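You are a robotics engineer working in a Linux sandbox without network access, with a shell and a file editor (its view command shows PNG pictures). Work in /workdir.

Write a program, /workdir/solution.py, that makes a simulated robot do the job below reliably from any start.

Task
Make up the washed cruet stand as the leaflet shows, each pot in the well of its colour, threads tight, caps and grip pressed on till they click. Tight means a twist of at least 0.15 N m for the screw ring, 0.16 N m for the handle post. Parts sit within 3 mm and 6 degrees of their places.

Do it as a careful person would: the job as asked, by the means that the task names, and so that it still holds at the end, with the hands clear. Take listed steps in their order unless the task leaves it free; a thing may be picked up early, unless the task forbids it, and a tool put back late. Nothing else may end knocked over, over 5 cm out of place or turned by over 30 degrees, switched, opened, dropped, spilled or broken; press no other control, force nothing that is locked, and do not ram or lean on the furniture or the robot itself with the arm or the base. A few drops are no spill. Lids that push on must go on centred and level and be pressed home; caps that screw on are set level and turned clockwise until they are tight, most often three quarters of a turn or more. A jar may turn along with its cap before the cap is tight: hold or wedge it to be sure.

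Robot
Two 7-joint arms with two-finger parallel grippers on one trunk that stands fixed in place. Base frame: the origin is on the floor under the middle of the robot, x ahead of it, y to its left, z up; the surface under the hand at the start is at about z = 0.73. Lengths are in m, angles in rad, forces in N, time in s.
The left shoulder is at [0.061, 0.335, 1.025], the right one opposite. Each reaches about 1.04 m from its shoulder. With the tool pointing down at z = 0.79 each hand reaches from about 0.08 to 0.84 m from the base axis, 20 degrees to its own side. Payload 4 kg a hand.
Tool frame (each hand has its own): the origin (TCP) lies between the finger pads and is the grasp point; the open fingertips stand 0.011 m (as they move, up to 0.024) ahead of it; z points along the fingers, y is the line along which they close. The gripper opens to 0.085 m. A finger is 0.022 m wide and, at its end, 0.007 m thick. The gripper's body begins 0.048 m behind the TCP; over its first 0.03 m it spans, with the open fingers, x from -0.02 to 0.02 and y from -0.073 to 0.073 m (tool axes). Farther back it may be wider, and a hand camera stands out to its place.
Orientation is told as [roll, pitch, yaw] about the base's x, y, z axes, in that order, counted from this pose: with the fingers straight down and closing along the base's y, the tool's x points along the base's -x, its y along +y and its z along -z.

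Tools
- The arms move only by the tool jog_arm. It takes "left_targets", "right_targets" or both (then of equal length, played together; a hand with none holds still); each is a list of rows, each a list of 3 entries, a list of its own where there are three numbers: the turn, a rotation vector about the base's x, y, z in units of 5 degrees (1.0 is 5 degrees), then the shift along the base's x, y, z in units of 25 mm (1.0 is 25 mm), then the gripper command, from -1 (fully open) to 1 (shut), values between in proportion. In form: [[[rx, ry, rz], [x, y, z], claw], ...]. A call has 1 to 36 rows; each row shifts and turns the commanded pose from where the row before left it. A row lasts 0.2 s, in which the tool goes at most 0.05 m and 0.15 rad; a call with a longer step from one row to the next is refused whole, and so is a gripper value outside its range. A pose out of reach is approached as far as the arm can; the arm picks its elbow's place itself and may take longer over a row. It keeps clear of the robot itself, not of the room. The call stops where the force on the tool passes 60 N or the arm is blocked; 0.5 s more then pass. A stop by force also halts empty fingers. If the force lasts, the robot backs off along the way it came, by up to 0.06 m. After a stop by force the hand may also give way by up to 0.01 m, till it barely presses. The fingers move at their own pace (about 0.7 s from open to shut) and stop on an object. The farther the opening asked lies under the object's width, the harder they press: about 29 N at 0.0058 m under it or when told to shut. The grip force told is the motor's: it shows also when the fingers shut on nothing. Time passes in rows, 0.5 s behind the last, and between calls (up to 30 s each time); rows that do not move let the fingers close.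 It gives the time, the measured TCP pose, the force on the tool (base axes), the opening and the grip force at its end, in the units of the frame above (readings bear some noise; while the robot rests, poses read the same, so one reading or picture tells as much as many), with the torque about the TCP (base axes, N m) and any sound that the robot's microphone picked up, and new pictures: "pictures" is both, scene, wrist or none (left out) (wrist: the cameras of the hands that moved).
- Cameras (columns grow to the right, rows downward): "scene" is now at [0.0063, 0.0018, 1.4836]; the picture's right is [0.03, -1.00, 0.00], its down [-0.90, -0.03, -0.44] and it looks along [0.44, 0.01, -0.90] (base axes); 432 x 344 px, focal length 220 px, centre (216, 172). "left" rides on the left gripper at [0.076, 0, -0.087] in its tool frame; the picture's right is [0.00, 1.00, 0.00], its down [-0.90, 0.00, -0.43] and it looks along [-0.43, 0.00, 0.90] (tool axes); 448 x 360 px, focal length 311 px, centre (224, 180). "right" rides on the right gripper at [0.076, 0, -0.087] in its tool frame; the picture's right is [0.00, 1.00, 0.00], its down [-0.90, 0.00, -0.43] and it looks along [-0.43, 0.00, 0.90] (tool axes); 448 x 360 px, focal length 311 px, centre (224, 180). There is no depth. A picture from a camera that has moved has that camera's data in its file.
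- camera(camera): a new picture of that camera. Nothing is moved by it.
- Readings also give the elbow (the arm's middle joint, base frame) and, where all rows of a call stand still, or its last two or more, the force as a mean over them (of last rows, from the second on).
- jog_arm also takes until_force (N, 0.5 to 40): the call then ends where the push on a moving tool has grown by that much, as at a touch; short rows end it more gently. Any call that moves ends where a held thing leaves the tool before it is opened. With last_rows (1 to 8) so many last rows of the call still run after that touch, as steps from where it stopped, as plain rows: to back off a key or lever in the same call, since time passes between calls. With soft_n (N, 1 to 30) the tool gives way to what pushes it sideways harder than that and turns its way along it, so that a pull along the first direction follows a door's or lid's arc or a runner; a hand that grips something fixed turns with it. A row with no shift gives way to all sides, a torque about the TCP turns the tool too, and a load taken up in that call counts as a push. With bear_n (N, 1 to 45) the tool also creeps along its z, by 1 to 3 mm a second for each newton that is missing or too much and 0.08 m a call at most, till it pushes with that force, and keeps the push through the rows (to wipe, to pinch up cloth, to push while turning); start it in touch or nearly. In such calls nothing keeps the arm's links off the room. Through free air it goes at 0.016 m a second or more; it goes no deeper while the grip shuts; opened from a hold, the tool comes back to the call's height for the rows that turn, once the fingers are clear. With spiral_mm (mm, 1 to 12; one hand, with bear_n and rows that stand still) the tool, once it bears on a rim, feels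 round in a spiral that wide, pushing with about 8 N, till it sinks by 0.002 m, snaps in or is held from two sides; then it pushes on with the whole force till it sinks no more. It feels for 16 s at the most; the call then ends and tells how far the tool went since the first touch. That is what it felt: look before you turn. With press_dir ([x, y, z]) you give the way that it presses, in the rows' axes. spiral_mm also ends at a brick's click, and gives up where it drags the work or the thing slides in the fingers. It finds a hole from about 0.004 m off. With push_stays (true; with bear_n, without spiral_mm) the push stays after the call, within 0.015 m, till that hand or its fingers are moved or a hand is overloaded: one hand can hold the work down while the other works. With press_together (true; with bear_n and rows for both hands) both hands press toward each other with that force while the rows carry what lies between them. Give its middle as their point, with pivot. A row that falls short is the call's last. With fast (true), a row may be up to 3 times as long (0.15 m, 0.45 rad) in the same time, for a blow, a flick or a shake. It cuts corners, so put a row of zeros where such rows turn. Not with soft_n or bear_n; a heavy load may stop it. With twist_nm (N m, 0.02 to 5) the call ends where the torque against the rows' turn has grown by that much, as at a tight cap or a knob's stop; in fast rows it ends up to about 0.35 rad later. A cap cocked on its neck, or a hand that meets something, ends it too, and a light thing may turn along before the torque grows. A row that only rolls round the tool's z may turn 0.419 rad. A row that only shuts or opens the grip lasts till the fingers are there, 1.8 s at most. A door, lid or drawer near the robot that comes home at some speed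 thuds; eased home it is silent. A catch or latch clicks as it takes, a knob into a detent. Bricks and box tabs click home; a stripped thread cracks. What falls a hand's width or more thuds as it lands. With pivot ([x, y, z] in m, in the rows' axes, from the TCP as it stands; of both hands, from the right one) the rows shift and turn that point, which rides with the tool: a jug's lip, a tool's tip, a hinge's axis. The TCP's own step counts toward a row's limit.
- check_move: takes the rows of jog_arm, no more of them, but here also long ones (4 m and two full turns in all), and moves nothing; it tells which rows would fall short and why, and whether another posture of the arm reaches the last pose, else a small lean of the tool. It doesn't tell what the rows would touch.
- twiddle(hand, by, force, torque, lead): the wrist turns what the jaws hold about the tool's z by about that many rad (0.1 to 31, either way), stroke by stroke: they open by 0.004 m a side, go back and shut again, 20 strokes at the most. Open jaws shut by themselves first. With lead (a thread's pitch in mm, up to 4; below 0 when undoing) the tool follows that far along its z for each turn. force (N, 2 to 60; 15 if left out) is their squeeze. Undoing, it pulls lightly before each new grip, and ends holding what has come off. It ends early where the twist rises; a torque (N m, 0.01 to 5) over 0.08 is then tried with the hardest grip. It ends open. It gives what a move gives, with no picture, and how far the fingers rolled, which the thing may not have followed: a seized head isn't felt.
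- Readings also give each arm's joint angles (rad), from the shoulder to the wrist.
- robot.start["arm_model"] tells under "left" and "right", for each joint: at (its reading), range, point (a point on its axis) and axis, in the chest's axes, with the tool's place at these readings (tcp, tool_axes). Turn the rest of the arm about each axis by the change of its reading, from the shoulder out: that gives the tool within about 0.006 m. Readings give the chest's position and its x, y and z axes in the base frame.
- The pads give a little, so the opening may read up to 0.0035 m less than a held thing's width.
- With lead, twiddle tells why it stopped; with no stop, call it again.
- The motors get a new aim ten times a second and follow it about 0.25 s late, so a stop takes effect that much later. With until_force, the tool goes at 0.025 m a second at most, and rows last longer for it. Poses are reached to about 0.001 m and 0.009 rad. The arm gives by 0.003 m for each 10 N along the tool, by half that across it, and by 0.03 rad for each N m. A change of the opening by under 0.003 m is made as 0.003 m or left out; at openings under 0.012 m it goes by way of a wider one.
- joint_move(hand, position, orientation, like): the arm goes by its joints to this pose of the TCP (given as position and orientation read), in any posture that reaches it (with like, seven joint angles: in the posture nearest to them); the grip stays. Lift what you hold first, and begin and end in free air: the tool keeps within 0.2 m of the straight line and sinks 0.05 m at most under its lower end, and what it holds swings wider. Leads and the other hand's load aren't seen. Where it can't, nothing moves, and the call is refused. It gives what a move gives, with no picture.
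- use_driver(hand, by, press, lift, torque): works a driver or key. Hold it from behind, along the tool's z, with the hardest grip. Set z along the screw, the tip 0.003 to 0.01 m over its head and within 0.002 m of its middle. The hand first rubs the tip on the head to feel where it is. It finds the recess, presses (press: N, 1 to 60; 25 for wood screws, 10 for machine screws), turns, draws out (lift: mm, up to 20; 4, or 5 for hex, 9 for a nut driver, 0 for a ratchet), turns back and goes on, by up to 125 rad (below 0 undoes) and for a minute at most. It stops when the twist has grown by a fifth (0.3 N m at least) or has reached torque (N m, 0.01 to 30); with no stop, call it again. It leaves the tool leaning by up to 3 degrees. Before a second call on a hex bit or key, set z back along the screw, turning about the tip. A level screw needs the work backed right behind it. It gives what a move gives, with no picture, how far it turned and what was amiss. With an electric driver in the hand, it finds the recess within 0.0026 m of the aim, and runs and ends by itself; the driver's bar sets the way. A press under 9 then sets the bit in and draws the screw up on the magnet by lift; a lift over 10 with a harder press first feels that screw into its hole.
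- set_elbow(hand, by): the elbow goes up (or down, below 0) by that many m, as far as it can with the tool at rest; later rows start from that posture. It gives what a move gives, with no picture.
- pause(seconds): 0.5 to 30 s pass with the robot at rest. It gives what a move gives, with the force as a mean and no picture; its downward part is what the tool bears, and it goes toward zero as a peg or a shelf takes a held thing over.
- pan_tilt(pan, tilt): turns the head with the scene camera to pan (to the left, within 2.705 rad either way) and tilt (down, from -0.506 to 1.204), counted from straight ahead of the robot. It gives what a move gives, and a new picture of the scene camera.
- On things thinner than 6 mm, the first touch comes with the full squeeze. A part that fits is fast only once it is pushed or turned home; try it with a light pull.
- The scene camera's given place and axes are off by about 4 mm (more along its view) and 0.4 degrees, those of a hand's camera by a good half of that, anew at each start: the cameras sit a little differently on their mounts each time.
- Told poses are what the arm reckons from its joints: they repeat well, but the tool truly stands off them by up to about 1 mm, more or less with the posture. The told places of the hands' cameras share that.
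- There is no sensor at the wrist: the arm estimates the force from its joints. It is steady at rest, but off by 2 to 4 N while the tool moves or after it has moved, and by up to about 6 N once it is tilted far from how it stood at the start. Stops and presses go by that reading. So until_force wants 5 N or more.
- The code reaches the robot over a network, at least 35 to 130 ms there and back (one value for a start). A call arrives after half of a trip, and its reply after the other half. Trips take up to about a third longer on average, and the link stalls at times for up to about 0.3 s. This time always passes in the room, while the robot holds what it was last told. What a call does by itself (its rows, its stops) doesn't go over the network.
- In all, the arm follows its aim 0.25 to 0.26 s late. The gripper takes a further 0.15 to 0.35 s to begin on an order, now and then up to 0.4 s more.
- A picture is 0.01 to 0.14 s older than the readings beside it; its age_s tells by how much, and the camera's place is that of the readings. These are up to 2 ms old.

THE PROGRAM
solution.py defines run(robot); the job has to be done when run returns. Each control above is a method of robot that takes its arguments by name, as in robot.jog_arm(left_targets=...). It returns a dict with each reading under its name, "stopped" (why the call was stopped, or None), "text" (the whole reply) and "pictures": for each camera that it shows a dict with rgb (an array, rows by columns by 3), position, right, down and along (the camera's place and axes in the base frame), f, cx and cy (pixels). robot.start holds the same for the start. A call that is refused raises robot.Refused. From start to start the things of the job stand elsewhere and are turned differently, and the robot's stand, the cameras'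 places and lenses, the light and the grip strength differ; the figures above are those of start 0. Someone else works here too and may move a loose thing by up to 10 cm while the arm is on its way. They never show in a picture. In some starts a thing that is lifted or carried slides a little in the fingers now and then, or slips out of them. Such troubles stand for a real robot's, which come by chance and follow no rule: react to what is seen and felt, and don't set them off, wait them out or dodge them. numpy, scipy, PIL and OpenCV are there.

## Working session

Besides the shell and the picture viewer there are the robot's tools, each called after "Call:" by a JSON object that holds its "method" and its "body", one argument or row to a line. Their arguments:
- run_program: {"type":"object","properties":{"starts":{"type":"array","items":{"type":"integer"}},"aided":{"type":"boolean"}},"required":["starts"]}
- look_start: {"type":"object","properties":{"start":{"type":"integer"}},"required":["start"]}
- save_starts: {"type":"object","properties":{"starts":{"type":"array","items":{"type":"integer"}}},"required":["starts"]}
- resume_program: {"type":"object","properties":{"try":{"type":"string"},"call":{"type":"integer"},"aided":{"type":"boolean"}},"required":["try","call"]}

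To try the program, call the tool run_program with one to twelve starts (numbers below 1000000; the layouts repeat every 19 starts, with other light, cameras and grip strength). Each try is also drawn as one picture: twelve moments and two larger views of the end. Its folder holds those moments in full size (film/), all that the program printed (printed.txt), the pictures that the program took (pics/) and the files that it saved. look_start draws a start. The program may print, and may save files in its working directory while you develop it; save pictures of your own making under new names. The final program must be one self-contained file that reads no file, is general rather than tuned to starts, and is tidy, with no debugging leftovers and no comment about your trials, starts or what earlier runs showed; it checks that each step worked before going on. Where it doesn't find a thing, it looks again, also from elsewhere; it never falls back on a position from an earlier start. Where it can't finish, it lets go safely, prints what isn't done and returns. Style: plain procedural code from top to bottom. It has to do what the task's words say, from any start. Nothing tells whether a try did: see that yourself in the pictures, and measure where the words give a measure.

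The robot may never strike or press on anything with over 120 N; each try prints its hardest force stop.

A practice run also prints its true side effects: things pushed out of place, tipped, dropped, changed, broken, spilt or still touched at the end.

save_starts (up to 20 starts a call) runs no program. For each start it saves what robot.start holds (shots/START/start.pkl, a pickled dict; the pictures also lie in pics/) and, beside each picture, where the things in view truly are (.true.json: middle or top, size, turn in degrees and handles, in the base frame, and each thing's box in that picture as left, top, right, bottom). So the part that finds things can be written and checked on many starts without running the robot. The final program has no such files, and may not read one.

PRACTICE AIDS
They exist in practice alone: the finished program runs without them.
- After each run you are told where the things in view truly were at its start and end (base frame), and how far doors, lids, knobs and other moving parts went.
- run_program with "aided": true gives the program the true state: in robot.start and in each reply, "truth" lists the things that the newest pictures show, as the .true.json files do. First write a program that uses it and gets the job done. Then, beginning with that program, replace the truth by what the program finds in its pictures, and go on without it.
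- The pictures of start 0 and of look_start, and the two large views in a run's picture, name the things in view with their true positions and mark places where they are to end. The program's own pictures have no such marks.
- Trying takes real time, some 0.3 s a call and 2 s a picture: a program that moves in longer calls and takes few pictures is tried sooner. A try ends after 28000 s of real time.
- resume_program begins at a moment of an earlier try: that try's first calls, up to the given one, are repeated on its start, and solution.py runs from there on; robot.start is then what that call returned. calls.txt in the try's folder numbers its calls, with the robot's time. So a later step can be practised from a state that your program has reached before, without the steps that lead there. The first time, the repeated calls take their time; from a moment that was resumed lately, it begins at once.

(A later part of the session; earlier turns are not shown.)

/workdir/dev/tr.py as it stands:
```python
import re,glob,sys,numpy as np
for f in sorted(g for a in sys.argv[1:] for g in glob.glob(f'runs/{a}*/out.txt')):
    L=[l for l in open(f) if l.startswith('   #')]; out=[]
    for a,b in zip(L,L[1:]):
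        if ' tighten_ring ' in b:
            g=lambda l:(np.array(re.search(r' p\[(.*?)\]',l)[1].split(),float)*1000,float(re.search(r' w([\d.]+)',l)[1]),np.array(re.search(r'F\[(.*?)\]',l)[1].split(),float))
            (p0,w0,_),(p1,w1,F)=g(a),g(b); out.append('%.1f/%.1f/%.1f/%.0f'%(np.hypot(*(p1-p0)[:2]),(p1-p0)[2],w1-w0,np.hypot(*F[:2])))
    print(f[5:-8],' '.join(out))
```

```bash
cd /workdir; grep -h RING runs/023_*/out.txt | cut -c1-700; python3 dev/tr.py 022; cat dev/src/10_shapes.py dev/src/40_motion.py
```

```text
RING wound REL 6 | 20N REL 6 spin 2 (xy 2.0 z -0.1 w 0.4 Mz 0.17) | 26N REL 8 spin 1 (xy 2.7 z -0.4 w 0.4 Mz 0.03) | 32N REL 8 spin 2 (xy 2.1 z -0.2 w 0.4 Mz 0.00) | 32N REL 9 spin 2 (xy 2.3 z -0.4 w 0.4 Mz 0.11) | 40N REL 10 spin 3 (xy 2.0 z -0.5 w 0.8 Mz 0.24) | 40N REL 10 spin 3 (xy 1.7 z -0.5 w 0.8 Mz 0.18)
RING wound REL 7 | 34N REL 10 spin 2 (xy 2.1 z -0.4 w 0.4 Mz 0.13) | 34N REL 9 spin 2 (xy 3.6 z -0.6 w 0.8 Mz 0.22) | 34N REL 10 spin 1 (xy 3.0 z -0.6 w 0.8 Mz 0.12) | 40N REL 11 spin 1 (xy 2.5 z -0.7 w 0.8 Mz 0.39) | 40N REL 11 spin 2 (xy 2.6 z -0.7 w 0.8 Mz 0.19)
RING wound REL 6 | 20N REL 7 spin 7 (xy 1.2 z 0.0 w 0.0 Mz 0.12) | 26N REL 7 spin 2 (xy 2.0 z -0.6 w 0.3 Mz 0.16) | 32N REL 9 spin 1 (xy 1.7 z -0.6 w 0.3 Mz 0.09) | 32N REL 9 spin 2 (xy 1.8 z -0.3 w 0.3 Mz 0.18) | 40N REL 9 spin 2 (xy 1.6 z -0.5 w 0.6 Mz 0.20) | 40N REL 10 spin 2 (xy 2.0 z -0.3 w 0.6 Mz 0.17)
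RING wound REL 6 | 34N REL 8 spin 5 (xy 1.3 z -0.2 w 0.6 Mz 0.28) | 34N REL 8 spin 2 (xy 2.1 z -0.6 w 0.9 Mz 0.20) | 34N REL 9 spin 1 (xy 2.5 z -0.4 w 0.9 Mz 0.14) | 40N REL 9 spin 2 (xy 2.0 z -0.3 w 0.9 Mz 0.24) | 40N REL 10 spin 2 (xy 2.2 z -0.6 w 0.9 Mz 0.27)
RING wound REL -13 | 20N REL -13 spin 6 (xy 1.5 z -0.3 w 0.0 Mz -0.02) | 26N REL -11 spin 3 (xy 1.5 z -0.2 w 0.0 Mz 0.13) | 32N REL -9 spin 3 (xy 1.0 z -0.5 w 0.4 Mz 0.00) | 32N REL -9 spin 2 (xy 1.0 z -0.3 w 0.4 Mz 0.13) | 40N REL -8 spin 2 (xy 1.5 z -0.6 w 0.8 Mz 0.06) | 40N REL -8 spin 3 (xy 1.2 z -0.5 w 0.8 Mz 0.07)
RING wound REL -27 | 34N REL -25 spin 3 (xy 2.6 z -0.3 w 0.4 Mz 0.01) | 34N REL -25 spin 3 (xy 2.3 z -0.2 w -2.8 Mz 0.09) | 34N REL -24 spin 3 (xy 3.9 z -1.0 w -2.4 Mz -0.03) | 40N REL -23 spin 3 (xy 2.8 z -0.7 w 0.4 Mz 0.05) | 40N REL -23 spin 2 (xy 2.3 z -0.3 w 1.2 Mz 0.26)
RING wound REL nan | 20N REL nan spin 2 (xy 2.3 z -0.3 w 0.0 Mz -0.16) | 26N REL nan spin 2 (xy 2.2 z -0.4 w 0.3 Mz 0.11) | 32N REL nan spin 3 (xy 1.5 z -0.3 w 0.7 Mz -0.05) | 32N REL nan spin 1 (xy 2.0 z -0.5 w 0.7 Mz 0.13) | 40N REL nan spin 2 (xy 3.7 z -0.6 w -1.1 Mz 0.01) | 40N REL nan spin 2 (xy 3.3 z -0.5 w -3.2 Mz -0.16)
RING wound REL 7 | 34N REL 8 spin 3 (xy 1.6 z -0.2 w -4.7 Mz 0.10) | 34N REL 8 spin 3 (xy 1.9 z -0.3 w -4.7 Mz 0.11) | 34N REL 10 spin 2 (xy 1.8 z -0.4 w -2.1 Mz 0.13) | 40N REL 10 spin 3 (xy 2.4 z -0.4 w -1.8 Mz -0.07) | 40N REL 11 spin 1 (xy 2.6 z -0.4 w -3.9 Mz 0.05)
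022_start60 2.0/-0.3/-2.1/4 2.5/-7.6/7.2/4 24.1/-22.7/2.1/32
022_start62 3.5/-0.7/-1.6/8 3.6/-0.9/-0.2/4 3.5/-0.1/-1.6/8 2.6/-1.6/1.9/7 4.0/-0.7/-1.9/7 3.7/-0.6/-0.9/5
022_start63 1.4/-0.5/-2.0/5 2.7/0.0/-2.4/2 1.8/-0.3/-2.4/6 3.4/-0.6/-0.8/6 4.2/-3.9/11.2/5 4.1/-1.5/3.2/6
022_start66 1.4/-0.3/-1.2/4 0.3/-0.4/-2.8/4 1.0/-0.3/-2.8/4 3.1/-0.7/-2.0/4 2.9/-0.3/-2.4/4 2.2/-0.9/-0.4/7
022_start70 1.7/-0.7/-1.4/7 3.1/-1.4/3.3/5 3.9/-2.1/7.9/2 2.2/-0.2/-1.3/4 3.2/-2.6/8.9/4 3.7/-0.3/-3.3/3
022_start71 2.2/-0.5/-3.7/8 4.1/-0.7/-1.6/5 3.7/-1.3/4.7/6 2.0/-0.7/-1.3/6 4.0/-2.7/9.1/5 2.6/-0.9/1.6/4
022_start73 
022_start74 3.7/-0.2/-2.4/6 4.3/-1.5/4.8/3 4.4/-2.2/7.5/4 3.7/-1.7/5.6/6 3.5/-0.4/-1.3/2 4.7/-2.2/1.9/4
"""Makes up the cruet stand as its leaflet shows, finding every part with the cameras."""
from functools import lru_cache
from itertools import product

import cv2
import numpy as np
from scipy.spatial.transform import Rotation

# ---------------------------------------------------------------------------------------------
# The kit. Every part is round: it is given by its profile, (radius, height) in mm.
# ---------------------------------------------------------------------------------------------

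PROFILES = {
    'post': [(0, 0), (14.5, 0), (14.5, 18), (7.5, 18), (7.5, 135), (4, 135), (4, 147), (0, 147)],
    'cruet': [(0, 0), (23.5, 0), (24, 2), (24, 54), (23.3, 59), (21.6, 64), (18.8, 68.5),
              (13, 74), (13, 90), (9, 90), (9, 60), (0, 60)],
    'shaker': [(0, 0), (19.5, 0), (20, 2), (20, 45.5), (19, 48.5), (16, 51), (16, 66), (12.1, 66),
               (12.1, 3), (0, 3)],
    'chilli pot': [(0, 0), (25.8, 0), (25.8, 44), (23, 44), (23, 3), (0, 3)],
    'toothpick pot': [(0, 0), (16.5, 0), (17, 1.5), (17, 49.2), (16.5, 50), (14.4, 50), (14.4, 60),
                      (11.6, 60), (11.6, 3), (0, 3)],
    'liner': [(0, 0), (21.6, 0), (21.6, 52), (19, 52), (19, 3), (0, 3)],
    'pourer': [(0, 0), (8.3, 0), (8.3, 9), (13, 9), (13, 16.2), (12.5, 17), (4.5, 17), (2.9, 31.3),
               (0, 31.3)],
    'sifter': [(0, 0), (12, 0), (12, 7), (15.5, 7), (15.5, 15), (0, 15)],
    'ring': [(11.2, 17), (17, 17), (17, 0), (20.5, 0), (20.5, 19.2), (11.2, 19.2), (11.2, 17)],
    'dust cap': [(0, 35), (14, 35), (14, 0), (17, 0), (17, 35.8), (15.5, 38), (0, 38)],
    'grip': [(0, 0), (10.7, 0), (10.7, 12), (17, 18.5), (17, 31), (11, 37), (0, 37)],
    'lid': [(0, 0), (18, 0), (18, 7.5), (24, 7.5), (24, 9.5), (22, 12.2), (6, 12.2), (6, 16.5),
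            (8, 21), (8, 27), (6.5, 28), (0, 28)],
    'cap': [(0, 12), (15.5, 12), (15.5, 0), (18.6, 0), (18.6, 12.9), (16.6, 15), (0, 15)],
}
WELLS = {'brown': 24, 'green': 24, 'white': 20, 'blue': 20, 'yellow': 17, 'red': 26}
PROFILES.update({spot: [(r + 4.4, 16), (r + 4.4, 30), (r + 2.6, 30), (r + 0.8, 26.5), (r + 0.8, 18),
                        (0, 18)] for spot, r in WELLS.items()},
                stud=[(3, 16), (3, 34), (0, 34)])
HEIGHT = {shape: max(z for _, z in p) / 1000 for shape, p in PROFILES.items()}
RADIUS = {shape: max(r for r, _ in p) / 1000 for shape, p in PROFILES.items()}

# How a standing part is held: the fingertips' height over its foot, and its width there (m).
GRASP = {
    'post': (0.105, 0.015), 'cruet': (0.044, 0.048), 'shaker': (0.032, 0.040),
    'chilli pot': (0.026, 0.052), 'toothpick pot': (0.032, 0.034), 'liner': (0.0425, 0.044),
    'pourer': (0.010, 0.026), 'sifter': (0.008, 0.031), 'ring': (0.005, 0.041),
    'dust cap': (0.016, 0.034), 'grip': (0.015, 0.034), 'lid': (0.016, 0.016),
    'cap': (0.004, 0.0365),
}

# The tray in its own frame (m): x along it, y toward the row of the stud, z up from its foot.
TRAY_HALF = np.array([0.145, 0.080])
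TRAY_TOP, WELL_RIM, STUD_TOP = 0.016, 0.030, 0.034
SPOTS = {'stud': (0.0, 0.040), 'brown': (-0.085, 0.040), 'green': (0.085, 0.040),
         'white': (-0.108, -0.040), 'blue': (-0.038, -0.040), 'yellow': (0.030, -0.040),
         'red': (0.104, -0.040)}

TABLE_Z, BOARD_Z = 0.730, 0.738
BOARD_HALF = np.array([0.175, 0.460])
# The leaflet's face, from the middle of its lower edge: half its width, how far it leans back.
LEAFLET_HALF, LEAFLET_LEAN, LEAFLET_HEIGHT = 0.210, 0.145, 0.265

# Colours against the board's: mean and spread of log red/green, blue/green and brightness.
COLOURS = {
    'red': ((0.95, 0.13, -0.90), (0.30, 0.15, 0.50)),
    'yellow': ((0.11, -0.72, -0.50), (0.08, 0.22, 0.40)),
    'green': ((-0.40, -0.12, -0.75), (0.09, 0.12, 0.40)),
    'blue': ((-0.35, 0.64, -0.95), (0.10, 0.13, 0.35)),
    'brown': ((0.22, -0.02, -1.10), (0.09, 0.11, 0.35)),
    'black': ((-0.08, 0.18, -1.20), (0.08, 0.13, 0.35)),
    'white': ((-0.08, 0.16, -0.20), (0.08, 0.12, 0.30)),
    'steel': ((-0.09, 0.17, -0.35), (0.09, 0.15, 0.50)),
}

# The leaflet's steps in their order: shape, colour, spot on the tray, and the height of the
# part's foot over the board once it is home.
STEPS = [
    ('post', 'steel', 'stud', 0.018),
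    ('cruet', 'green', 'green', 0.018), ('cruet', 'brown', 'brown', 0.018),
    ('shaker', 'blue', 'blue', 0.018), ('shaker', 'white', 'white', 0.018),
    ('chilli pot', 'red', 'red', 0.018), ('toothpick pot', 'yellow', 'yellow', 0.018),
    ('liner', 'steel', 'red', 0.023),
    ('pourer', 'steel', 'green', 0.098), ('pourer', 'steel', 'brown', 0.098),
    ('sifter', 'steel', 'blue', 0.077), ('sifter', 'steel', 'white', 0.077),
    ('ring', 'black', 'blue', 0.075), ('ring', 'black', 'white', 0.075),
    ('dust cap', 'red', 'green', 0.098), ('dust cap', 'red', 'brown', 0.098),
    ('grip', 'brown', 'stud', 0.153), ('lid', 'red', 'red', 0.068),
    ('cap', 'yellow', 'yellow', 0.068),
]



# ---------------------------------------------------------------------------------------------
# Moving. A way is a list of tool poses, a row apart; a number in it sets the fingers' opening.
# ---------------------------------------------------------------------------------------------

def ask(job, tool, **arguments):
    reply = getattr(job.robot, tool)(**arguments)
    if 'left_position' in reply:
        job.now = reply
    job.snapped |= 'snap' in reply['text']
    return reply


def pose(job, hand):
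    """The measured pose of a tool."""
    R = Rotation.from_euler('xyz', job.now[hand + '_orientation']).as_matrix() @ TOOL_DOWN
    return np.array(job.now[hand + '_position']), R


def opening_of(job, hand):
    return job.now[hand + '_gripper_width']


def straight(start, p, R=None, step=0.043):
    """The straight way from one pose to another."""
    shift = p - start[0]
    spin = np.zeros(3) if R is None else turn_vector(R @ start[1].T)
    n = int(max(1, np.ceil(np.linalg.norm(shift) / step), np.ceil(np.linalg.norm(spin) / 0.14)))
    return [(start[0] + shift * k / n, turn(spin * k / n) @ start[1]) for k in range(1, n + 1)]


def swung(start, centre, angle, step=0.14):
    """The way on which a pose swings about the upright through a point."""
    n = int(abs(angle) / step) + 1
    return [(centre + turn_z(a) @ (start[0] - centre), turn_z(a) @ start[1])
            for a in angle * np.arange(1, n + 1) / n]


def follow_aim(job, hand, goal, reply, force):
    """Keeps the program's idea of the commanded pose in step with the robot's."""
    p, R = pose(job, hand)
    off, spin = p - goal[0], turn_vector(R @ goal[1].T)
    if hand + ' hand out of reach' in reply['text'] or np.linalg.norm(spin) > 0.03:
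        job.aim[hand] = (p - GIVE * force * UP, R)
    elif force or reply['stopped']:
        job.aim[hand] = (np.r_[goal[0][:2] if np.hypot(*off[:2]) < 0.002 else p[:2],
                               p[2] - GIVE * force], goal[1])
    else:
        job.aim[hand] = (p - 0.8 * np.clip(off, -0.0005, 0.0005), turn(0.2 * spin) @ goal[1])


def jog(job, hand, way, **options):
    """Takes a tool along a way; ends at the first stop."""
    while True:
        batch, way = way[:36], way[36:]
        rows, (p0, R0) = [], job.aim[hand]
        for item in batch:
            if np.isscalar(item):
                job.claw[hand], item = min(item, FULL_OPEN), (p0, R0)
            p, R = within_reach(job.arms[hand], *item), item[1]
            rows.append([(turn_vector(R @ R0.T) / np.radians(5)).tolist(),
                         ((p - p0) / 0.025).tolist(), float(1 - 2 * job.claw[hand] / FULL_OPEN)])
            p0, R0 = p, R
        wanted = {k: v for k, v in options.items() if k != 'pictures' or not way}
        reply = ask(job, 'jog_arm', **{hand + '_targets': rows}, **wanted)
        follow_aim(job, hand, (p0, R0), reply, options.get('bear_n', 0))
        if reply['stopped'] or not way:
            return reply
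        if not np.isscalar(way[0]):
            way = straight(job.aim[hand], *way[0], step=0.048) + way[1:]


def move(job, hand, way, look=False):
    """Goes a way that should be free; gives the hand's view from its end if that is asked for."""
    reply = jog(job, hand, way + way[-1:] * bool(look), pictures='wrist' if look else 'none')
    if reply['stopped']:
        raise Trouble('the %s hand was stopped: %s' % (hand, reply['stopped']))
    if look:
        view = make_view(reply['pictures'][hand], hand, opening_of(job, hand))
        remount(view, job.mounts[hand])
        return view


def joint_go(job, hand, p, R):
    """Goes by the joints to a pose, into the posture with the elbow up; by rows if that fails."""
    try:
        reply = ask(job, 'joint_move', hand=hand, position=p.tolist(),
                    orientation=Rotation.from_matrix(R @ TOOL_DOWN).as_euler('xyz').tolist(),
                    like=posture(job.arms[hand], p, R).tolist())
    except job.robot.Refused:
        move(job, hand, sweep(job, hand, job.aim[hand], (p, R)))
        return
    job.aim[hand] = pose(job, hand) if reply['stopped'] else (p, R)
    if reply['stopped']:
        raise Trouble('the %s hand was stopped: %s' % (hand, reply['stopped']))


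def cruising(job, hand, p, R):
    """The pose over p in which the hand and its load pass over everything on the board. A tool
    that leans is set straighter where the arm could not hold it so at that height."""
    tops = [skin(part)[:, 2].max() for part in located(job)] + [BOARD_Z + HEIGHT['post']]
    arm, points, load, poses = job.arms[hand], hand_points(30), job.held[hand], []
    if load is not None:
        points = np.vstack([points, part_points(load.shape, load.grip_foot, load.grip_axis)])
    for share in np.linspace(0, 1, 6) if R[2, 2] > -0.999 else [0.0]:
        axes = turn(share * turn_vector(turn_onto(R[:, 2], -UP))) @ R
        high = np.array([p[0], p[1], max(p[2], max(tops) + 0.022 - (points @ axes[2]).min())])
        top = within_reach(arm, high + 0.04 * UP, axes)
        bend = abs(posture(arm, top, axes)[5]) + 0.12 - arm.limits[5]
        poses.append((share + 20 * distance(top[:2], high[:2]) + 50 * max(0.0, bend), high, axes))
    return min(poses, key=lambda found: found[0])[1:]


def way_up(job, hand):
    return straight(job.aim[hand], *cruising(job, hand, *job.aim[hand]))


def arrived(job, hand, p, R):
    here, axes = pose(job, hand)
    return distance(here, p) < 0.004 and np.linalg.norm(turn_vector(axes @ R.T)) < 0.05


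def sweep(job, hand, start, goal):
    """The way from start to goal that turns the way round which the wrist's last joint allows."""
    arm = job.arms[hand]
    total = goal[1] @ start[1].T
    yaw = np.arctan2(total[1, 0] - total[0, 1], total[0, 0] + total[1, 1])
    bearings = [bearing(arm, p - arm.links[2] * R[:, 2]) for p, R in (start, goal)]
    last = job.now[hand + '_joint angles'][6] * arm.senses[6]
    yaw += 2 * np.pi * np.round((last - yaw + wrap(bearings[1] - bearings[0])) / (2 * np.pi))
    rest, shift = turn_vector(turn_z(-yaw) @ total), goal[0] - start[0]
    n = int(max(1, np.ceil(np.linalg.norm(shift) / 0.043),
                np.ceil((abs(yaw) + np.linalg.norm(rest)) / 0.145)))
    return [(start[0] + shift * t, turn_z(yaw * t) @ turn(rest * t) @ start[1])
            for t in np.arange(1, n + 1) / n]


def travel(job, hand, p, R, look=False):
    """Up, over everything, and to the cruising height over a point."""
    arm, way, (p, R) = job.arms[hand], way_up(job, hand), cruising(job, hand, p, R)
    if max(way[-1][1][2, 2], R[2, 2]) < -0.9:
        view = move(job, hand, way + sweep(job, hand, way[-1], (p, R)), look)
        goal = within_reach(arm, p, R)
        drift = np.abs(posture(arm, goal, R) - job.now[hand + '_joint angles']).max()
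        if arrived(job, hand, goal, R) and drift < 0.7:
            return view
        way = [job.aim[hand]]
    move(job, hand, way + straight(way[-1], way[-1][0] + 0.04 * UP))
    joint_go(job, hand, within_reach(arm, p + 0.04 * UP, R), R)
    return move(job, hand, straight(job.aim[hand], p, R), look)


def come_down(job, hand, p, R, look=False):
    """Goes straight to a pose that has to be reached for the work to go on."""
    view = move(job, hand, straight(job.aim[hand], p, R), look)
    if not arrived(job, hand, within_reach(job.arms[hand], p, R), R):
        raise Trouble('the %s hand fell short' % hand)
    return view


def parking_place(job, hand):
    """Out at a hand's own side, clear of the other hand and of the head's view."""
    return np.array([0.33, np.sign(job.arms[hand].shoulder[1]) * 0.62, 1.03])


def is_parked(job, hand):
    return distance(job.aim[hand][0], parking_place(job, hand)) < 0.02


def park(job, hand):
    if not is_parked(job, hand):
        arm, p = job.arms[hand], parking_place(job, hand)
        last = job.now[hand + '_joint angles'][6] * arm.senses[6]
        travel(job, hand, p, tool_axes(bearing(arm, p) + np.pi - np.clip(last, -1.5, 1.5)))


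def other_hand(hand):
    return HANDS[1 - HANDS.index(hand)]
```

```bash
cd /workdir; cat dev/src/70_plan.py dev/src/60_look.py; cat dev/ed.py
```

```text
# ---------------------------------------------------------------------------------------------
# Choosing how to take hold of a part and where to put it. A hold has a hand, a pose and a cost.
# ---------------------------------------------------------------------------------------------

SPARE = 0.014  # how much wider than a part the fingers open to pass it


def hold_cost(job, hand, p, R, width, but):
    """How awkward and how cramped a hand is at a pose; inf where it cannot be."""
    arm = job.arms[hand]
    cost = max(strain(arm, p, R), strain(arm, p + 0.035 * UP, R))
    if cost == np.inf or ground_gap(job, hand_at(p, R, width)).min() < 0.0015:
        return np.inf
    spare = room(job, hand_at(p, R, width + SPARE), but)
    cost += 300 * max(0.0, 0.012 - spare) + job.whim * job.dice.random()
    return np.inf if spare < 0.002 else cost


def holds_about(job, hand, centre, p, R, width, but=()):
    """A tool pose, given about a point, turned all round that point: the best holds first."""
    holds = [Thing(hand=hand, yaw=yaw, p=centre + turn_z(yaw) @ p, R=turn_z(yaw) @ R, width=width)
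             for yaw in np.arange(36) * np.pi / 18]
    for hold in holds:
        hold.cost = (hold_cost(job, hand, hold.p, hold.R, width, but)
                     + 0.15 * np.linalg.norm(turn_vector(hold.R @ job.aim[hand][1].T)))
    return sorted(holds, key=lambda hold: hold.cost)


def from_above(job, hand, lean, shape, foot, but):
    """The best hold on a standing part."""
    (tips, width), R = GRASP[shape], tool_axes(0.0, lean)
    p = (tips + 0.011 * np.sin(lean) + 0.005) * UP + (0.005 - tip_reach(width)) * R[:, 2]
    return holds_about(job, hand, foot, p, R, width, but)[0]


def resting(part, polar):
    """A held part as it would rest at an angle from upright on the origin, and the tool's pose."""
    held_at = np.arctan2(-part.grip_axis[0], -part.grip_axis[2])
    R = tool_axes(0.0, np.copysign(polar, held_at) - held_at)
    lying = laid(part.shape, np.zeros(3), polar, 0.0 if held_at >= 0 else np.pi)
    return lying, lying.foot - R @ part.grip_foot, R


def rights_itself(shape, polar):
    """Whether a shape that is let go at an angle from upright surely settles on its foot."""
    base = max(r for r, z in PROFILES[shape] if z == 0) / 1000
    return polar == 0 or polar < np.arctan2(base, balance_point(shape)) - 0.35


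def lean_cost(R):
    return 1.5 * angle_between(R[:, 2], -UP) ** 2 + 3 * abs(R[2, 1])


@lru_cache(maxsize=None)
def slanted_grips(shape):
    """Ways in which the fingers fit round a shape, each with an angle from upright at which it
    could then be put down. The pads reach past its axis by a depth, and may be off to a side."""
    profile, balance, grips = np.array(PROFILES[shape]) / 1000, balance_point(shape), []
    bands = [(2 * a[0], a[1], b[1]) for a, b in zip(profile, profile[1:])
             if a[0] == b[0] and b[1] > a[1]]
    polars = [polar for polar in (0.25, 0.5, 0.7) if rights_itself(shape, polar)]
    leans = np.radians(np.arange(-170, 171, 10))
    pads = [*product((0.012, 0.007, 0.003), (0, -0.007, 0.007)), (0.001, -0.009), (0.001, 0.009)]
    for (width, lo, hi), lean, (depth, aside) in product(bands, leans, pads):
        inset, R = min(0.008, (hi - lo) / 2), tool_axes(0.0, lean)
        at = np.clip(balance + 0.005, lo + inset, hi - inset)
        p = at * UP + R @ [aside, 0, depth - tip_reach(width)]
        held = Thing(shape=shape, foot=np.zeros(3), axis=UP, grip_foot=-p @ R, grip_axis=R[2])
        if min(part_gap(held, hand_at(p, R, width + w)).min() for w in (0.004, SPARE)) < 0.0012:
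            continue
        cost = np.interp(depth, [0.001, 0.003, 0.012], [3.0, 0.55, 0.0]) + 100 * abs(aside)
        cost += 20 * abs(at - balance) + (hi - lo < 0.005)
        for polar in polars + rests(shape)[:-1]:
            _, down, axes = resting(held, polar)
            if axes[2, 2] < -0.45 and hand_at(down, axes, width)[:, 2].min() > 0.003:
                grips.append(Thing(p=p, R=R, width=width, polar=polar,
                                   cost=cost + 2 * polar + (polar > 0) + lean_cost(axes)))
    return grips


def any_hold(job, part):
    """The best hold on a part, however it lies, for putting it down nearer to upright."""
    tilt, holds = tilt_of(part), []
    frame = turn_z(np.arctan2(part.axis[1], part.axis[0])) @ turn_y(tilt)
    for axes in [frame @ turn_z(spin) for spin in np.arange(24) * np.pi / 12]:
        for grip in slanted_grips(part.shape):
            R, cost = axes @ grip.R, grip.cost
            if R[2, 2] < -0.45 and abs(R[2, 1]) < 0.3:
                if not rights_itself(part.shape, grip.polar):
                    cost += 7 if grip.polar > tilt - 0.3 else 3
                holds.append(copy_of(grip, p=part.foot + axes @ grip.p, R=R,
                                     cost=cost + lean_cost(R)))
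    best = Thing(cost=np.inf)
    for hold, hand in product(sorted(holds, key=lambda hold: hold.cost), HANDS):
        if hold.cost < best.cost:
            cost = hold.cost + hold_cost(job, hand, hold.p, hold.R, hold.width, [part])
            best = copy_of(hold, hand=hand, cost=cost) if cost < best.cost else best
    return best


def below(job, step):
    """The parts that are already on a step's spot."""
    return [part for part in seated(job) if part.step.spot == step.spot]


def seating_costs(job, step):
    """What it costs each hand to seat a part, and the lean of the tool that a far seat needs."""
    seat, under = on_tray(job.tray, step.spot, step.height), below(job, step)
    for lean in (0.0, 0.15, 0.3):
        costs = {hand: from_above(job, hand, lean, step.shape, seat, under).cost for hand in HANDS}
        if min(costs.values()) < np.inf:
            return costs, lean
    raise Trouble('neither hand has room at the seat of the %s' % step.shape)


def choose_hold(job, part, step):
    """A hold that takes a part straight to its seat (its polar is None), or else one that takes
    it to a better place first."""
    (seating, lean), direct, relays = seating_costs(job, step), [], []
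    for hand in HANDS if tilt_of(part) < LEVEL else ():
        hold = from_above(job, hand, lean, part.shape, part.foot, [part])
        cost = hold.cost + seating[hand] - min(seating.values()) + 0.4 * is_parked(job, hand)
        direct.append(copy_of(hold, cost=cost, polar=None))
        relays.append(copy_of(from_above(job, hand, 0.0, part.shape, part.foot, [part]), polar=0.0))
    for holds, most in ((direct, 6 + job.whim), (relays, 3)):
        if any(hold.cost < most for hold in holds):
            return min(holds, key=lambda hold: hold.cost)
    hold = any_hold(job, part)
    if hold.cost == np.inf:
        raise Trouble('neither hand has room to take the %s' % part.shape)
    return hold


def ease(arm, p, choices):
    """The least strain at a point and a little over it, with the best of some tool axes."""
    return min(max(strain(arm, p + rise * UP, R) for rise in (0.0, 0.055)) for R in choices)


def ease_of_taking(arm, p, azimuth=0.0, lean=0.0):
    return ease(arm, p, [tool_axes(azimuth, lean), tool_axes(azimuth + np.pi, -lean)])


def free_place(job, hand, polar, step):
    """The best hold for putting the held part down on a free piece of the board, where a hand
    can take it on from."""
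    part, (seating, _) = job.held[hand], seating_costs(job, step)
    lying, p, R = resting(part, polar)
    spots = job.board.foot + (BOARD_Z - TABLE_Z) * UP + grid(0.125, 0.40, 0.025)
    spare = np.min([slab_gap(job.tray, TRAY_HALF, 1, spots)]
                   + [part_gap(other, spots + 0.02 * UP) for other in located(job)], axis=0)
    spare -= np.abs(skin(lying)[:, 0]).max()
    spots, spare = spots[spare > 0.015], spare[spare > 0.015]
    all_round = [turn_z(yaw) @ R for yaw in np.arange(8) * np.pi / 4]
    costs = [50 * max(0.0, 0.055 - gap) + distance(spot[:2], job.aim[hand][0][:2])
             + ease(job.arms[hand], spot, all_round)
             + min(seating[taker] + ease_of_taking(job.arms[taker], spot) for taker in HANDS)
             for spot, gap in zip(spots + p[2] * UP, spare)]
    best = Thing(cost=np.inf)
    for k in np.argsort(costs)[:90:3]:
        if costs[k] < best.cost or best.cost == np.inf:
            for hold in holds_about(job, hand, spots[k], p, R, part.width):
                hold.cost += min(costs[k], 50)
                if not rights_itself(part.shape, polar):
                    x, y, _ = turn_z(hold.yaw) @ lying.axis
                    hold.cost += min(20, *(ease_of_taking(arm, spots[k] + 0.03 * UP, np.arctan2(y, x),
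                                                          polar / 2) for arm in job.arms.values()))
                best = copy_of(hold, spot=spots[k]) if hold.cost < best.cost else best
    if best.cost == np.inf:
        raise Trouble('there is no free place for the %s' % part.shape)
    return best


# ---------------------------------------------------------------------------------------------
# Looking
# ---------------------------------------------------------------------------------------------

def view_of(job, hand, point, heading, height=0.0):
    """A hand's view of a point from a little way off, looking in about the given direction."""
    arm = job.arms[hand]
    park(job, other_hand(hand))
    inward = bearing(arm, point) + np.pi
    R = tool_axes(inward + np.clip(wrap(heading - inward), -2.3, 2.3))
    p = np.array([*point[:2], height]) + 0.045 * R[:, 0]
    p[0] = max(p[0], 0.27)
    while leaflet_gap(job.leaflet, hand_at(*cruising(job, hand, p, R), FULL_OPEN)).min() < 0.03:
        p[0] -= 0.02
    if job.claw[hand] < FULL_OPEN:
        move(job, hand, way_up(job, hand) + [FULL_OPEN])
    return travel(job, hand, p, R, look=True)


def survey_views(job, variant):
    """Each hand goes along its half of the board and back, looking the way it goes."""
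    views, rng = [], np.random.default_rng(variant)
    for hand, side in zip(HANDS, (1, -1)):
        for x, y, heading in ((-0.04, 0.50, -1.6), (0.04, 0.32, -1.6), (-0.04, 0.10, -1.6),
                              (0.0, 0.02, np.pi), (0.03, 0.0, 1.7), (-0.04, 0.22, 1.6),
                              (0.04, 0.42, 1.6)):
            x, y, heading = (x, y, heading) + (variant > 0) * rng.uniform(-1, 1, 3) * (0.1, 0.1, 0.7)
            views.append(view_of(job, hand, job.board.foot + [x, side * y, 0], side * heading, 0.98))
    return views


def take_stock_of_table(job, views):
    for part in take_stock(job, views, job.board.foot + [0.06, 0, 0], (0.25, 0.68)):
        lose(part)


def first_look(job):
    """Finds the furniture with the head's camera, and then everything with those of the hands."""
    for hand in HANDS:
        park(job, hand)
    for variant, (pan, tilt) in enumerate(((0.0, 1.05), (0.25, 0.95), (-0.25, 1.15))):
        picture = ask(job, 'pan_tilt', pan=pan, tilt=tilt)['pictures']['scene']
        if find_furniture(job, make_view(picture, 'scene')) < 0.3:
            continue
        views, rough = survey_views(job, variant), job.tray
        job.tray = search_slab(views, tray_edges, rough.foot, grid(0.03, 0.03, 0.002),
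                               rough.yaw + np.linspace(-0.04, 0.04, 5))
        calibrate(job, views)
        if fit_slab(job.tray, views, tray_edges) < 0.4:
            continue
        job.board = search_slab(views, board_edges, job.board.foot, grid(0.045, 0.03, 0.002),
                                job.board.yaw + np.linspace(-0.05, 0.05, 13))
        job.leaflet.foot = job.leaflet.foot + job.tray.foot - rough.foot
        fit_slab(job.board, views, board_edges)
        fit_slab(job.leaflet, views, leaflet_edges, reaches=(12, 8, 5, 3))
        take_stock_of_table(job, views)
        return
    raise Trouble('the board with the tray and the leaflet was not found')


def nearer_hand(job, point):
    return min(HANDS, key=lambda hand: abs(distance(job.arms[hand].shoulder[:2], point[:2]) - 0.45)
               + 0.08 * is_parked(job, hand))


def look_round(job, point):
    """Views of a point from two sides."""
    hand = nearer_hand(job, point)
    inward = bearing(job.arms[hand], point) + np.pi
    side = 1 if job.now[hand + '_joint angles'][6] * job.arms[hand].senses[6] < 0 else -1
    return [view_of(job, hand, point, inward + side * by) for by in (1.1, -1.1)]


def check_on(job, part, views):
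    """Takes stock round a part that is to be picked up, and refines its pose."""
    if part in take_stock(job, views, middle_of(part), (0.15, 0.15)):
        lose(part)
        raise Trouble('the %s has been moved' % part.shape)
    settle(job, part)


def find_part(job, step):
    """A loose part for a step. One that is lost is sought where it was, and then all over."""
    for variant in range(5):
        parts = [part for part in loose(job) if kind_of(part) == (step.shape, step.colour)]
        found = [part for part in parts if part.foot is not None]
        if found:
            seat = on_tray(job.tray, step.spot)
            return min(found, key=lambda part: distance(part.foot, seat) + tilt_of(part))
        if variant == 0 and parts[0].last_seen is not None:
            take_stock(job, look_round(job, parts[0].last_seen), parts[0].last_seen, (0.2, 0.2))
        elif 0 < variant < 4:
            job.surveys += 1
            views = survey_views(job, job.surveys)
            follow_tray(job, views)
            take_stock_of_table(job, views)
    return None


def seated(job):
    return [part for part in job.parts if part.step is not None]


def follow_tray(job, views):
    """Refits the tray, with what stands in it, to new views; gives whether it was found."""
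    def stand_edges(tray, view):
        parts = [Thing(shape=part.shape, foot=on_tray(tray, part.step.spot, part.step.height),
                       axis=UP) for part in seated(job)]
        edges = [unhidden(tray_edges(tray, view), view, parts + located(job, seated(job)))]
        for part in parts:
            points, tangents, weights = unhidden(round_edges(part, view), view,
                                                 [other for other in parts if other is not part])
            edges.append((points, tangents, 0.3 * weights))
        return joined(edges)

    tray = copy_of(job.tray)
    share = fit_slab(tray, views, stand_edges)
    if share < 0.4:
        moved = search_slab(views, stand_edges, tray.foot, grid(0.13, 0.13, 0.003),
                            tray.yaw + np.linspace(-0.6, 0.6, 41))
        tray, share = max((tray, share), (moved, fit_slab(moved, views, stand_edges)),
                          key=lambda found: found[1])
    if share < 0.25:
        return False
    job.tray = tray
    for part in seated(job):
        part.foot = on_tray(tray, part.step.spot, part.step.height)
    return True


def fit_in_hand(job, hand, view):
    """Refits a held part's pose between the fingers, where it may have slid or swung, and then
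    blots it out of the view. Gives whether it showed there."""
    part, (p, R) = job.held[hand], pose(job, hand)
    inside, fits = copy_of(view, eye=(view.eye - p) @ R, axes=view.axes @ R), []
    for slide, swing in [(0.0, 0.0)] + [(0.014, swing) for swing in (0.0, -0.15, 0.15, -0.3, 0.3)]:
        held = Thing(shape=part.shape, foot=turn_y(swing) @ part.grip_foot,
                     axis=turn_y(swing) @ part.grip_axis)
        edges = unhidden(round_edges(held, inside), inside, [])
        slides = grid(slide, slide, 0.001)[:, [0, 2, 1]]
        scores = scan(inside, edges, slides) / (edges[2].sum() + 1)
        held.foot = held.foot + slides[np.argmax(scores - 15 * np.linalg.norm(slides, axis=1))]
        spread = [0.001, 0.0004, 0.0006 if slide else 0.0002, 0.003, 0.05 if swing else 0.01, 0]
        for reaches in ((4, 3), (2, 2)):
            edges, pivot = unhidden(round_edges(held, inside), inside, []), middle_of(held)
            step, share, _ = align([(inside, edges)], pivot, spread, reaches)
            held.foot = pivot + step[:3] + turn(step[3:]) @ (held.foot - pivot)
            held.axis = turn(step[3:]) @ held.axis
        fits.append((share - 0.07 * (slide > 0) - 0.05 * (swing != 0), held))
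    share, held = max(fits, key=lambda fit: fit[0])
    if share > 0.2:
        part.grip_foot, part.grip_axis = held.foot, unit(held.axis * [1, 0, 1])
    blot(view.free, project(inside, part_points(part.shape, part.grip_foot, part.grip_axis)), 4)
    view.soft *= view.free[..., None]
    return share > 0.2
def sub(f,a,b):
    f='/workdir/dev/src/'+f+'.py'; s=open(f).read(); assert s.count(a)==1,(f,s.count(a),a); open(f,'w').write(s.replace(a,b))
def redef(f,name,new):
    import re
    f='/workdir/dev/src/'+f+'.py'; s=open(f).read(); m=re.search(r'^def %s\(.*?(?=^\S|\Z)'%name,s[s.index('def %s('%name):].replace('\n)','\n '),re.S|re.M)
    i=s.index('def %s('%name); m=re.search(r'\n(?=[^\s])',s[i:]); j=i+m.start()+1 if m else len(s)
    old=s[i:j]; tail=old[len(old.rstrip('\n')):]
    open(f,'w').write(s[:i]+new.strip('\n')+tail+s[j:])
```

```bash
cd /workdir; cat dev/src/57_parts.py; grep -h '!!' runs/019*/out.txt runs/02[0-3]*/out.txt | sort | uniq -c | sort -rn | head -40
```

```text
# ---------------------------------------------------------------------------------------------
# Finding the parts. A part has a shape, a colour, a foot and an axis.
# ---------------------------------------------------------------------------------------------

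LEVEL = 0.12  # a part that leans less than this stands upright


@lru_cache(maxsize=None)
def balance_point(shape):
    """The height of a shape's centre of mass over its foot."""
    filled = solid(shape) @ (np.arange(160) + 0.5)
    return (filled @ np.arange(len(filled)) / filled.sum() - 8) / 4000


@lru_cache(maxsize=None)
def rests(shape):
    """The angles from upright at which a shape lies still on level ground."""
    profile = np.array(PROFILES[shape], np.float32)
    hull = cv2.convexHull(np.vstack([profile, profile * np.float32([-1, 1])]))[:, 0]
    centre, angles = np.array([0, 1000 * balance_point(shape)]), []
    for a, b in zip(hull, np.roll(hull, -1, axis=0)):
        if (a + b)[0] >= 0 and (centre - a) @ unit(b - a) > 1 and (centre - b) @ unit(a - b) > 1:
            angles.append(float(np.arccos(np.clip(unit(b - a)[0], -1, 1))))
    return sorted(angles)


def middle_of(part):
    return part.foot + part.axis * HEIGHT[part.shape] / 2


def tilt_of(part):
    return angle_between(part.axis, UP)


def ground_under(job, points):
    local = np.abs((points - job.board.foot) @ turn_z(job.board.yaw))[..., :2]
    return np.where((local < BOARD_HALF).all(axis=-1), BOARD_Z, TABLE_Z)


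def laid(shape, centre, polar, azimuth):
    """A shape that rests on the level of a point, with its middle over that point."""
    axis = turn_z(azimuth) @ turn_y(polar) @ UP
    lowest = min(z * np.cos(polar) - r * np.sin(polar) for r, z in PROFILES[shape]) / 1000
    foot = centre - (axis - axis[2] * UP) * HEIGHT[shape] / 2 - lowest * UP
    return Thing(shape=shape, foot=foot, axis=axis)


def sees(view, points):
    """Which of the points lie in the picture, clear of the fingers."""
    return sample(view.free, project(view, points)) > 0.9


def views_of(views, point, most=4):
    """The nearest views in which the surroundings of a point show."""
    about = point + grid(0.012, 0.012, 0.012)
    showing = [view for view in views if sees(view, about).mean() > 0.6]
    return sorted(showing, key=lambda view: distance(view.eye, point))[:most]


def tones(view, pixels):
    """Median log red/green, blue/green and brightness at some pixels."""
    r, g, b = np.median(np.log(sample(view.image, pixels) + 6), axis=0)
    return np.array([r - g, b - g, (r + g + b) / 3])


def colour_fits(job, part, views):
    """For each colour, how well it suits what the views show of a part (0 at best)."""
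    found = []
    for view in views:
        if view.board is None:
            points = job.board.foot + (BOARD_Z - TABLE_Z) * UP + grid(0.16, 0.44, 0.02)
            points = points[sees(view, points) & (slab_gap(job.tray, TRAY_HALF, 1, points) > 0.02)]
            view.board = tones(view, project(view, points)) if len(points) > 5 else np.nan
        points = unhidden(round_edges(part, view), view, [])[0]
        if len(points) > 5 and np.isfinite(view.board).all():
            pixels = project(view, 0.72 * points + 0.28 * points.mean(axis=0))
            found.append(tones(view, pixels) - view.board)
    seen = np.median(found, axis=0) if found else None
    return {colour: -np.log1p((((seen - mean) / spread) ** 2).sum() / 4) if found else 0.0
            for colour, (mean, spread) in COLOURS.items()}


def fit_part(part, views, others=(), level=False, reaches=(4, 3, 2)):
    """Refines a part's pose. Notes the share of its edges that are matched, and a score that
    grows with their length."""
    for stage in (reaches[:-1], reaches[-1:]):
        sights = [(view, unhidden(round_edges(part, view), view, others)) for view in views]
        spread = [0.005, 0.005] + ([0.0005, 0, 0, 0] if level else [0.004, 0.15, 0.15, 0.15])
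        pivot = middle_of(part)
        move, share, weight = align(sights, pivot, spread, stage)
        part.foot = pivot + move[:3] + turn(move[3:]) @ (part.foot - pivot)
        part.axis = turn(move[3:]) @ part.axis
    part.share = share * min(1.0, weight / 15)
    part.score = (part.share - 0.25) * np.sqrt(weight / len(views))
    return part


def busy_spots(job, views, centre, half, height, known):
    """Spots of an area over which the views show bent edges that nothing known explains."""
    points = np.array([*centre[:2], BOARD_Z + height]) + grid(*half, 0.005)
    total, count = np.zeros(len(points)), np.zeros(len(points))
    bulks = [job.tray.foot + np.array(rectangle(TRAY_HALF, 0) + rectangle(TRAY_HALF, WELL_RIM))
             @ turn_z(job.tray.yaw).T,
             job.leaflet.foot + np.array(leaflet_corners()) @ turn_z(job.leaflet.yaw).T]
    bulks += [skin(part) for part in known]
    for view in views:
        unexplained = view.free.copy()
        for corners in bulks:
            blot(unexplained, project(view, corners), 4)
        field = view.field[..., :2] * unexplained[..., None]
        field *= np.clip(3 * np.linalg.norm(field, axis=2) - 0.8, 0, 1)[..., None]
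        size = 0.01 * view.f / (view.eye[2] - BOARD_Z)
        blurred = cv2.GaussianBlur(np.dstack([field, np.linalg.norm(field, axis=2)]), (0, 0), size)
        bent = size * (blurred[..., 2] - np.linalg.norm(blurred[..., :2], axis=2))
        pixels = project(view, points)
        shows = sample(cv2.GaussianBlur(unexplained, (0, 0), size / 2), pixels) > 0.6
        total += shows * np.log(sample(bent, pixels) + 0.1)
        count += shows
    busy = (np.exp(total / np.maximum(count, 1)) - 0.1) * (count > 0)
    busy = busy.reshape(len(np.unique(points[:, 0])), -1)
    peaks = ((busy == cv2.dilate(busy, np.ones((9, 9)))) & (busy > 0.35)).ravel()
    return points[peaks][np.argsort(-busy.ravel()[peaks])] + (0.012 - height) * UP


def guesses(job, views, spot, shape, polars):
    """A shape's pose near a spot that suits the views best, for each of some angles from upright."""
    found = []
    for polar in polars:
        lying = 0.8 < polar < 3
        reach = 0.015 + min(HEIGHT[shape], 0.1) * (0.45 if polar == 0 or lying else 0.2)
        shifts = grid(reach, reach, 0.003)
        if not 0 < polar < 0.8:
            shifts[:, 2] = ground_under(job, spot + shifts) - TABLE_Z
        count = int(max(14, 300 * HEIGHT[shape])) if lying else 8 if 0 < polar < 3 else 1
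        tried = [laid(shape, np.array([*spot[:2], TABLE_Z]), polar, 2 * np.pi * k / count)
                 for k in range(count)]
        for part in tried:
            edges = [thinned(round_edges(part, view), 40) for view in views]
            scores = sum(scan(view, e, shifts) for view, e in zip(views, edges))
            part.score = scores.max() / np.sqrt(len(views) * sum(e[2].sum() for e in edges))
            part.foot = part.foot + shifts[scores.argmax()]
        found.append(max(tried, key=lambda part: part.score))
    return found


def kind_of(part):
    return part.shape, part.colour


def loose(job):
    """The parts that are neither in a hand nor in their places."""
    return [part for part in job.parts if part.step is None and part not in job.held.values()]


def weigh(job, guess, views, kinds, others, level):
    """Fits a guessed part to the views and gives it in each colour that its shape comes in."""
    part = Thing(shape=guess.shape, foot=guess.foot, axis=guess.axis, views=views, level=level)
    fit_part(part, views, others, level)
    if not level and tilt_of(part) < LEVEL:
        under = np.r_[middle_of(part)[:2], ground_under(job, middle_of(part))]
        return weigh(job, laid(part.shape, under, 0.0, 0.0), views, kinds, others, True)
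    points = skin(part)
    afloat = abs(ground_gap(job, points).min())
    if min(abs(tilt_of(part) - polar) for polar in rests(part.shape)) > 0.2:
        propped = np.ptp(ground_under(job, points)) > 0 or any(
            part_gap(other, points).min() < 0.004 for other in others)
        part.score -= 0.0 if propped or slab_gap(job.tray, TRAY_HALF, 1, points).min() < 0.004 else 1.5
    part.score -= np.interp(tilt_of(part), [0, 0.01, 2.3, 2.8], [0, 0.5, 0.6, 1.2])
    part.score -= min(1.0, 150 * max(0, afloat - 0.003))
    fits = colour_fits(job, part, views)
    return [copy_of(part, colour=colour, score=part.score + 0.7 * fits[colour])
            for shape, colour in kinds if shape == part.shape]


def explain(job, views, spot, kinds, others):
    """The ways in which a part of one of the kinds could be what the views show at a spot."""
    views = views_of(views, spot)
    if not views:
        return []
    fits = colour_fits(job, Thing(shape='sifter', foot=spot - 0.006 * UP, axis=UP), views)
    liking = {shape: max(fits[c] for s, c in kinds if s == shape) for shape, _ in kinds}

    def best_of(guessed, count):
        return sorted(guessed, key=lambda part: -part.score - 0.5 * liking[part.shape])[:count]

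    standing = best_of([guesses(job, views, spot, shape, [0.0])[0] for shape in liking], 5)
    found = [o for part in standing for o in weigh(job, part, views, kinds, others, True)]
    best = max(found, key=lambda part: part.score)
    inland = slab_gap(job.board, BOARD_HALF, 1, best.foot[None])[0] < -0.012
    if best.share < (0.55 if inland else 0.8):
        toppled = [part for shape in liking if liking[shape] > max(fits.values()) - 1.2
                   for part in guesses(job, views, spot, shape, [0.35, 0.65] + rests(shape)[1:])]
        found += [o for part in standing[:2] + best_of(toppled, 6)
                  for o in weigh(job, part, views, kinds, others, False)]
    return found


def overlap(a, b):
    return distance(a.foot, b.foot) < 0.2 and any(
        part_gap(one, middle_of(other)[None])[0] < 0.004 or part_gap(one, skin(other)).min() < -0.005
        for one, other in ((a, b), (b, a)))


def still_there(job, part, views):
    trial = fit_part(copy_of(part), views, located(job, [part]), level=True)
    return trial.share > 0.2 and distance(trial.foot, part.foot) < 0.004


def assign(options, needs, known):
    """Gives the best options to the parts that are astray; needs holds the score each must have."""
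    chosen = {}
    for option in sorted(options, key=lambda option: -option.score):
        ways = {part: 0.0 if part.foot is None else distance(part.foot, option.foot)
                for part in needs if part not in chosen and kind_of(part) == kind_of(option)
                and option.score > needs[part]}
        if ways and min(ways.values()) < 0.16 and not any(
                overlap(option, other) for other in known + list(chosen.values())):
            chosen[min(ways, key=ways.get)] = option
    return chosen


def take_stock(job, views, centre, half):
    """Checks the loose parts against new views, and looks in an area for those that are astray.
    Gives the parts that have left their places and were not found."""
    needs, gone = {}, []
    for part in loose(job):
        showing = [] if part.foot is None else views_of(views, middle_of(part))
        if showing and still_there(job, part, showing):
            part.views = views_of(part.views + showing, middle_of(part))
        else:
            needs[part] = 0.5 if showing or part.foot is None else 2.0
            gone += [part] if showing else []
    known, kinds = located(job, gone), sorted({kind_of(part) for part in needs})
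    options, tried, chosen = [], [], {}
    for height in (0.012, 0.012, 0.088, 0.055, 0.03, 0.012) if needs else ():
        sure = {part: option for part, option in chosen.items() if option.score > 1.5}
        if height > 0.012 and not any(HEIGHT[part.shape] > height for part in needs
                                      if needs[part] < 1 and part not in sure):
            continue
        sure = known + list(sure.values())
        spots = [spot for spot in busy_spots(job, views, centre, half, height, sure)[:40]
                 if all(distance(spot, other) > 0.01 for other in tried)]
        tried += spots
        options = [option if option.score > 1.5 else
                   weigh(job, option, option.views, [kind_of(option)], sure, option.level)[0]
                   for option in options
                   if option.score > 1.5 or option.score > 0.2 and not any(
                       overlap(option, other) for other in sure)]
        options += [option for spot in spots for option in explain(job, views, spot, kinds, sure)]
        chosen = assign(options, needs, known)
    for part, option in chosen.items():
        vars(part).update(vars(option))
    return [part for part in gone if part not in chosen]


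def settle(job, part):
    """Works out afresh, from the nearest views of a part, what it is and how it lies."""
    others, kinds = located(job, [part]), sorted({kind_of(other) for other in loose(job)})
    spot = np.array([*middle_of(part)[:2], BOARD_Z + 0.012])
    options = explain(job, part.views, spot, kinds, others)
    options += weigh(job, part, part.views, kinds, others, tilt_of(part) < 0.01)
    best = max((option for option in options if overlap(option, part)), default=None,
               key=lambda option: option.score + 0.3 * (kind_of(option) == kind_of(part)))
    if best is not None and kind_of(best) == kind_of(part) and best.score > 0.2:
        vars(part).update(vars(best))
        return
    lose(part)
    if best is not None and best.score > 1.0:
        vars(min((other for other in loose(job) if kind_of(other) == kind_of(best)),
                 key=lambda other: other.score)).update(vars(best))
    raise Trouble('the %s is not where it was taken to be' % part.shape)


def lose(part, near=None):
    part.last_seen = part.foot if near is None else near
    part.foot, part.views, part.score = None, [], 0.0
     29 !! trouble: it found no way there; nothing moved
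     18 !! the cruet stand is made up
     16 !! trouble: the fingers met something on their way to the post
     15 !! trouble: the fingers missed the ring
      5 !! trouble: the sifter has been moved
      5 !! not done: the yellow cap for the yellow spot
      5 !! not done: the red lid for the red spot
      5 !! not done: the brown grip for the stud spot
      4 !! not done: the red dust cap for the green spot
      4 !! not done: the red dust cap for the brown spot
      4 !! not done: the black ring for the white spot
      4 !! not done: the black ring for the blue spot
      3 !! trouble: the shaker needs another hold
      3 !! trouble: the ring needs another hold
      3 !! trouble: the cruet needs another hold
      3 !! not done: the yellow toothpick pot for the yellow spot
      3 !! not done: the white shaker for the white spot
      3 !! not done: the steel sifter for the white spot
      3 !! not done: the steel sifter for the blue spot
      3 !! not done: the steel pourer for the green spot
      3 !! not done: the steel pourer for the brown spot
      3 !! not done: the steel liner for the red spot
      3 !! not done: the red chilli pot for the red spot
      2 !! trouble: the sifter needs another hold
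      2 !! trouble: the right hand fell short
      2 !! trouble: the pourer needs another hold
      1 !! trouble: the toothpick pot needs another hold
      1 !! trouble: the sifter is not where it was taken to be
      1 !! trouble: the shaker is not where it was taken to be
      1 !! trouble: the shaker has been moved
      1 !! trouble: the ring is not in its place
      1 !! trouble: the right hand was stopped: stopped in row 4 (right hand): the held thing left the tool; the commanded pose is now the measured one
      1 !! trouble: the right hand was stopped: stopped in row 2 (right hand): the held thing left the tool; the commanded pose is now the measured one
      1 !! trouble: the liner needs another hold
      1 !! trouble: the left hand was stopped: stopped in row 6 (left hand): the held thing left the tool; the commanded pose is now the measured one
      1 !! trouble: the left hand was stopped: stopped in row 5 (left hand): the held thing left the tool; the commanded pose is now the measured one
      1 !! trouble: the dust cap needs another hold
      1 !! trouble: the cruet is not where it was taken to be
      1 !! not done: the steel post for the stud spot
      1 !! not done: the green cruet for the green spot
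```

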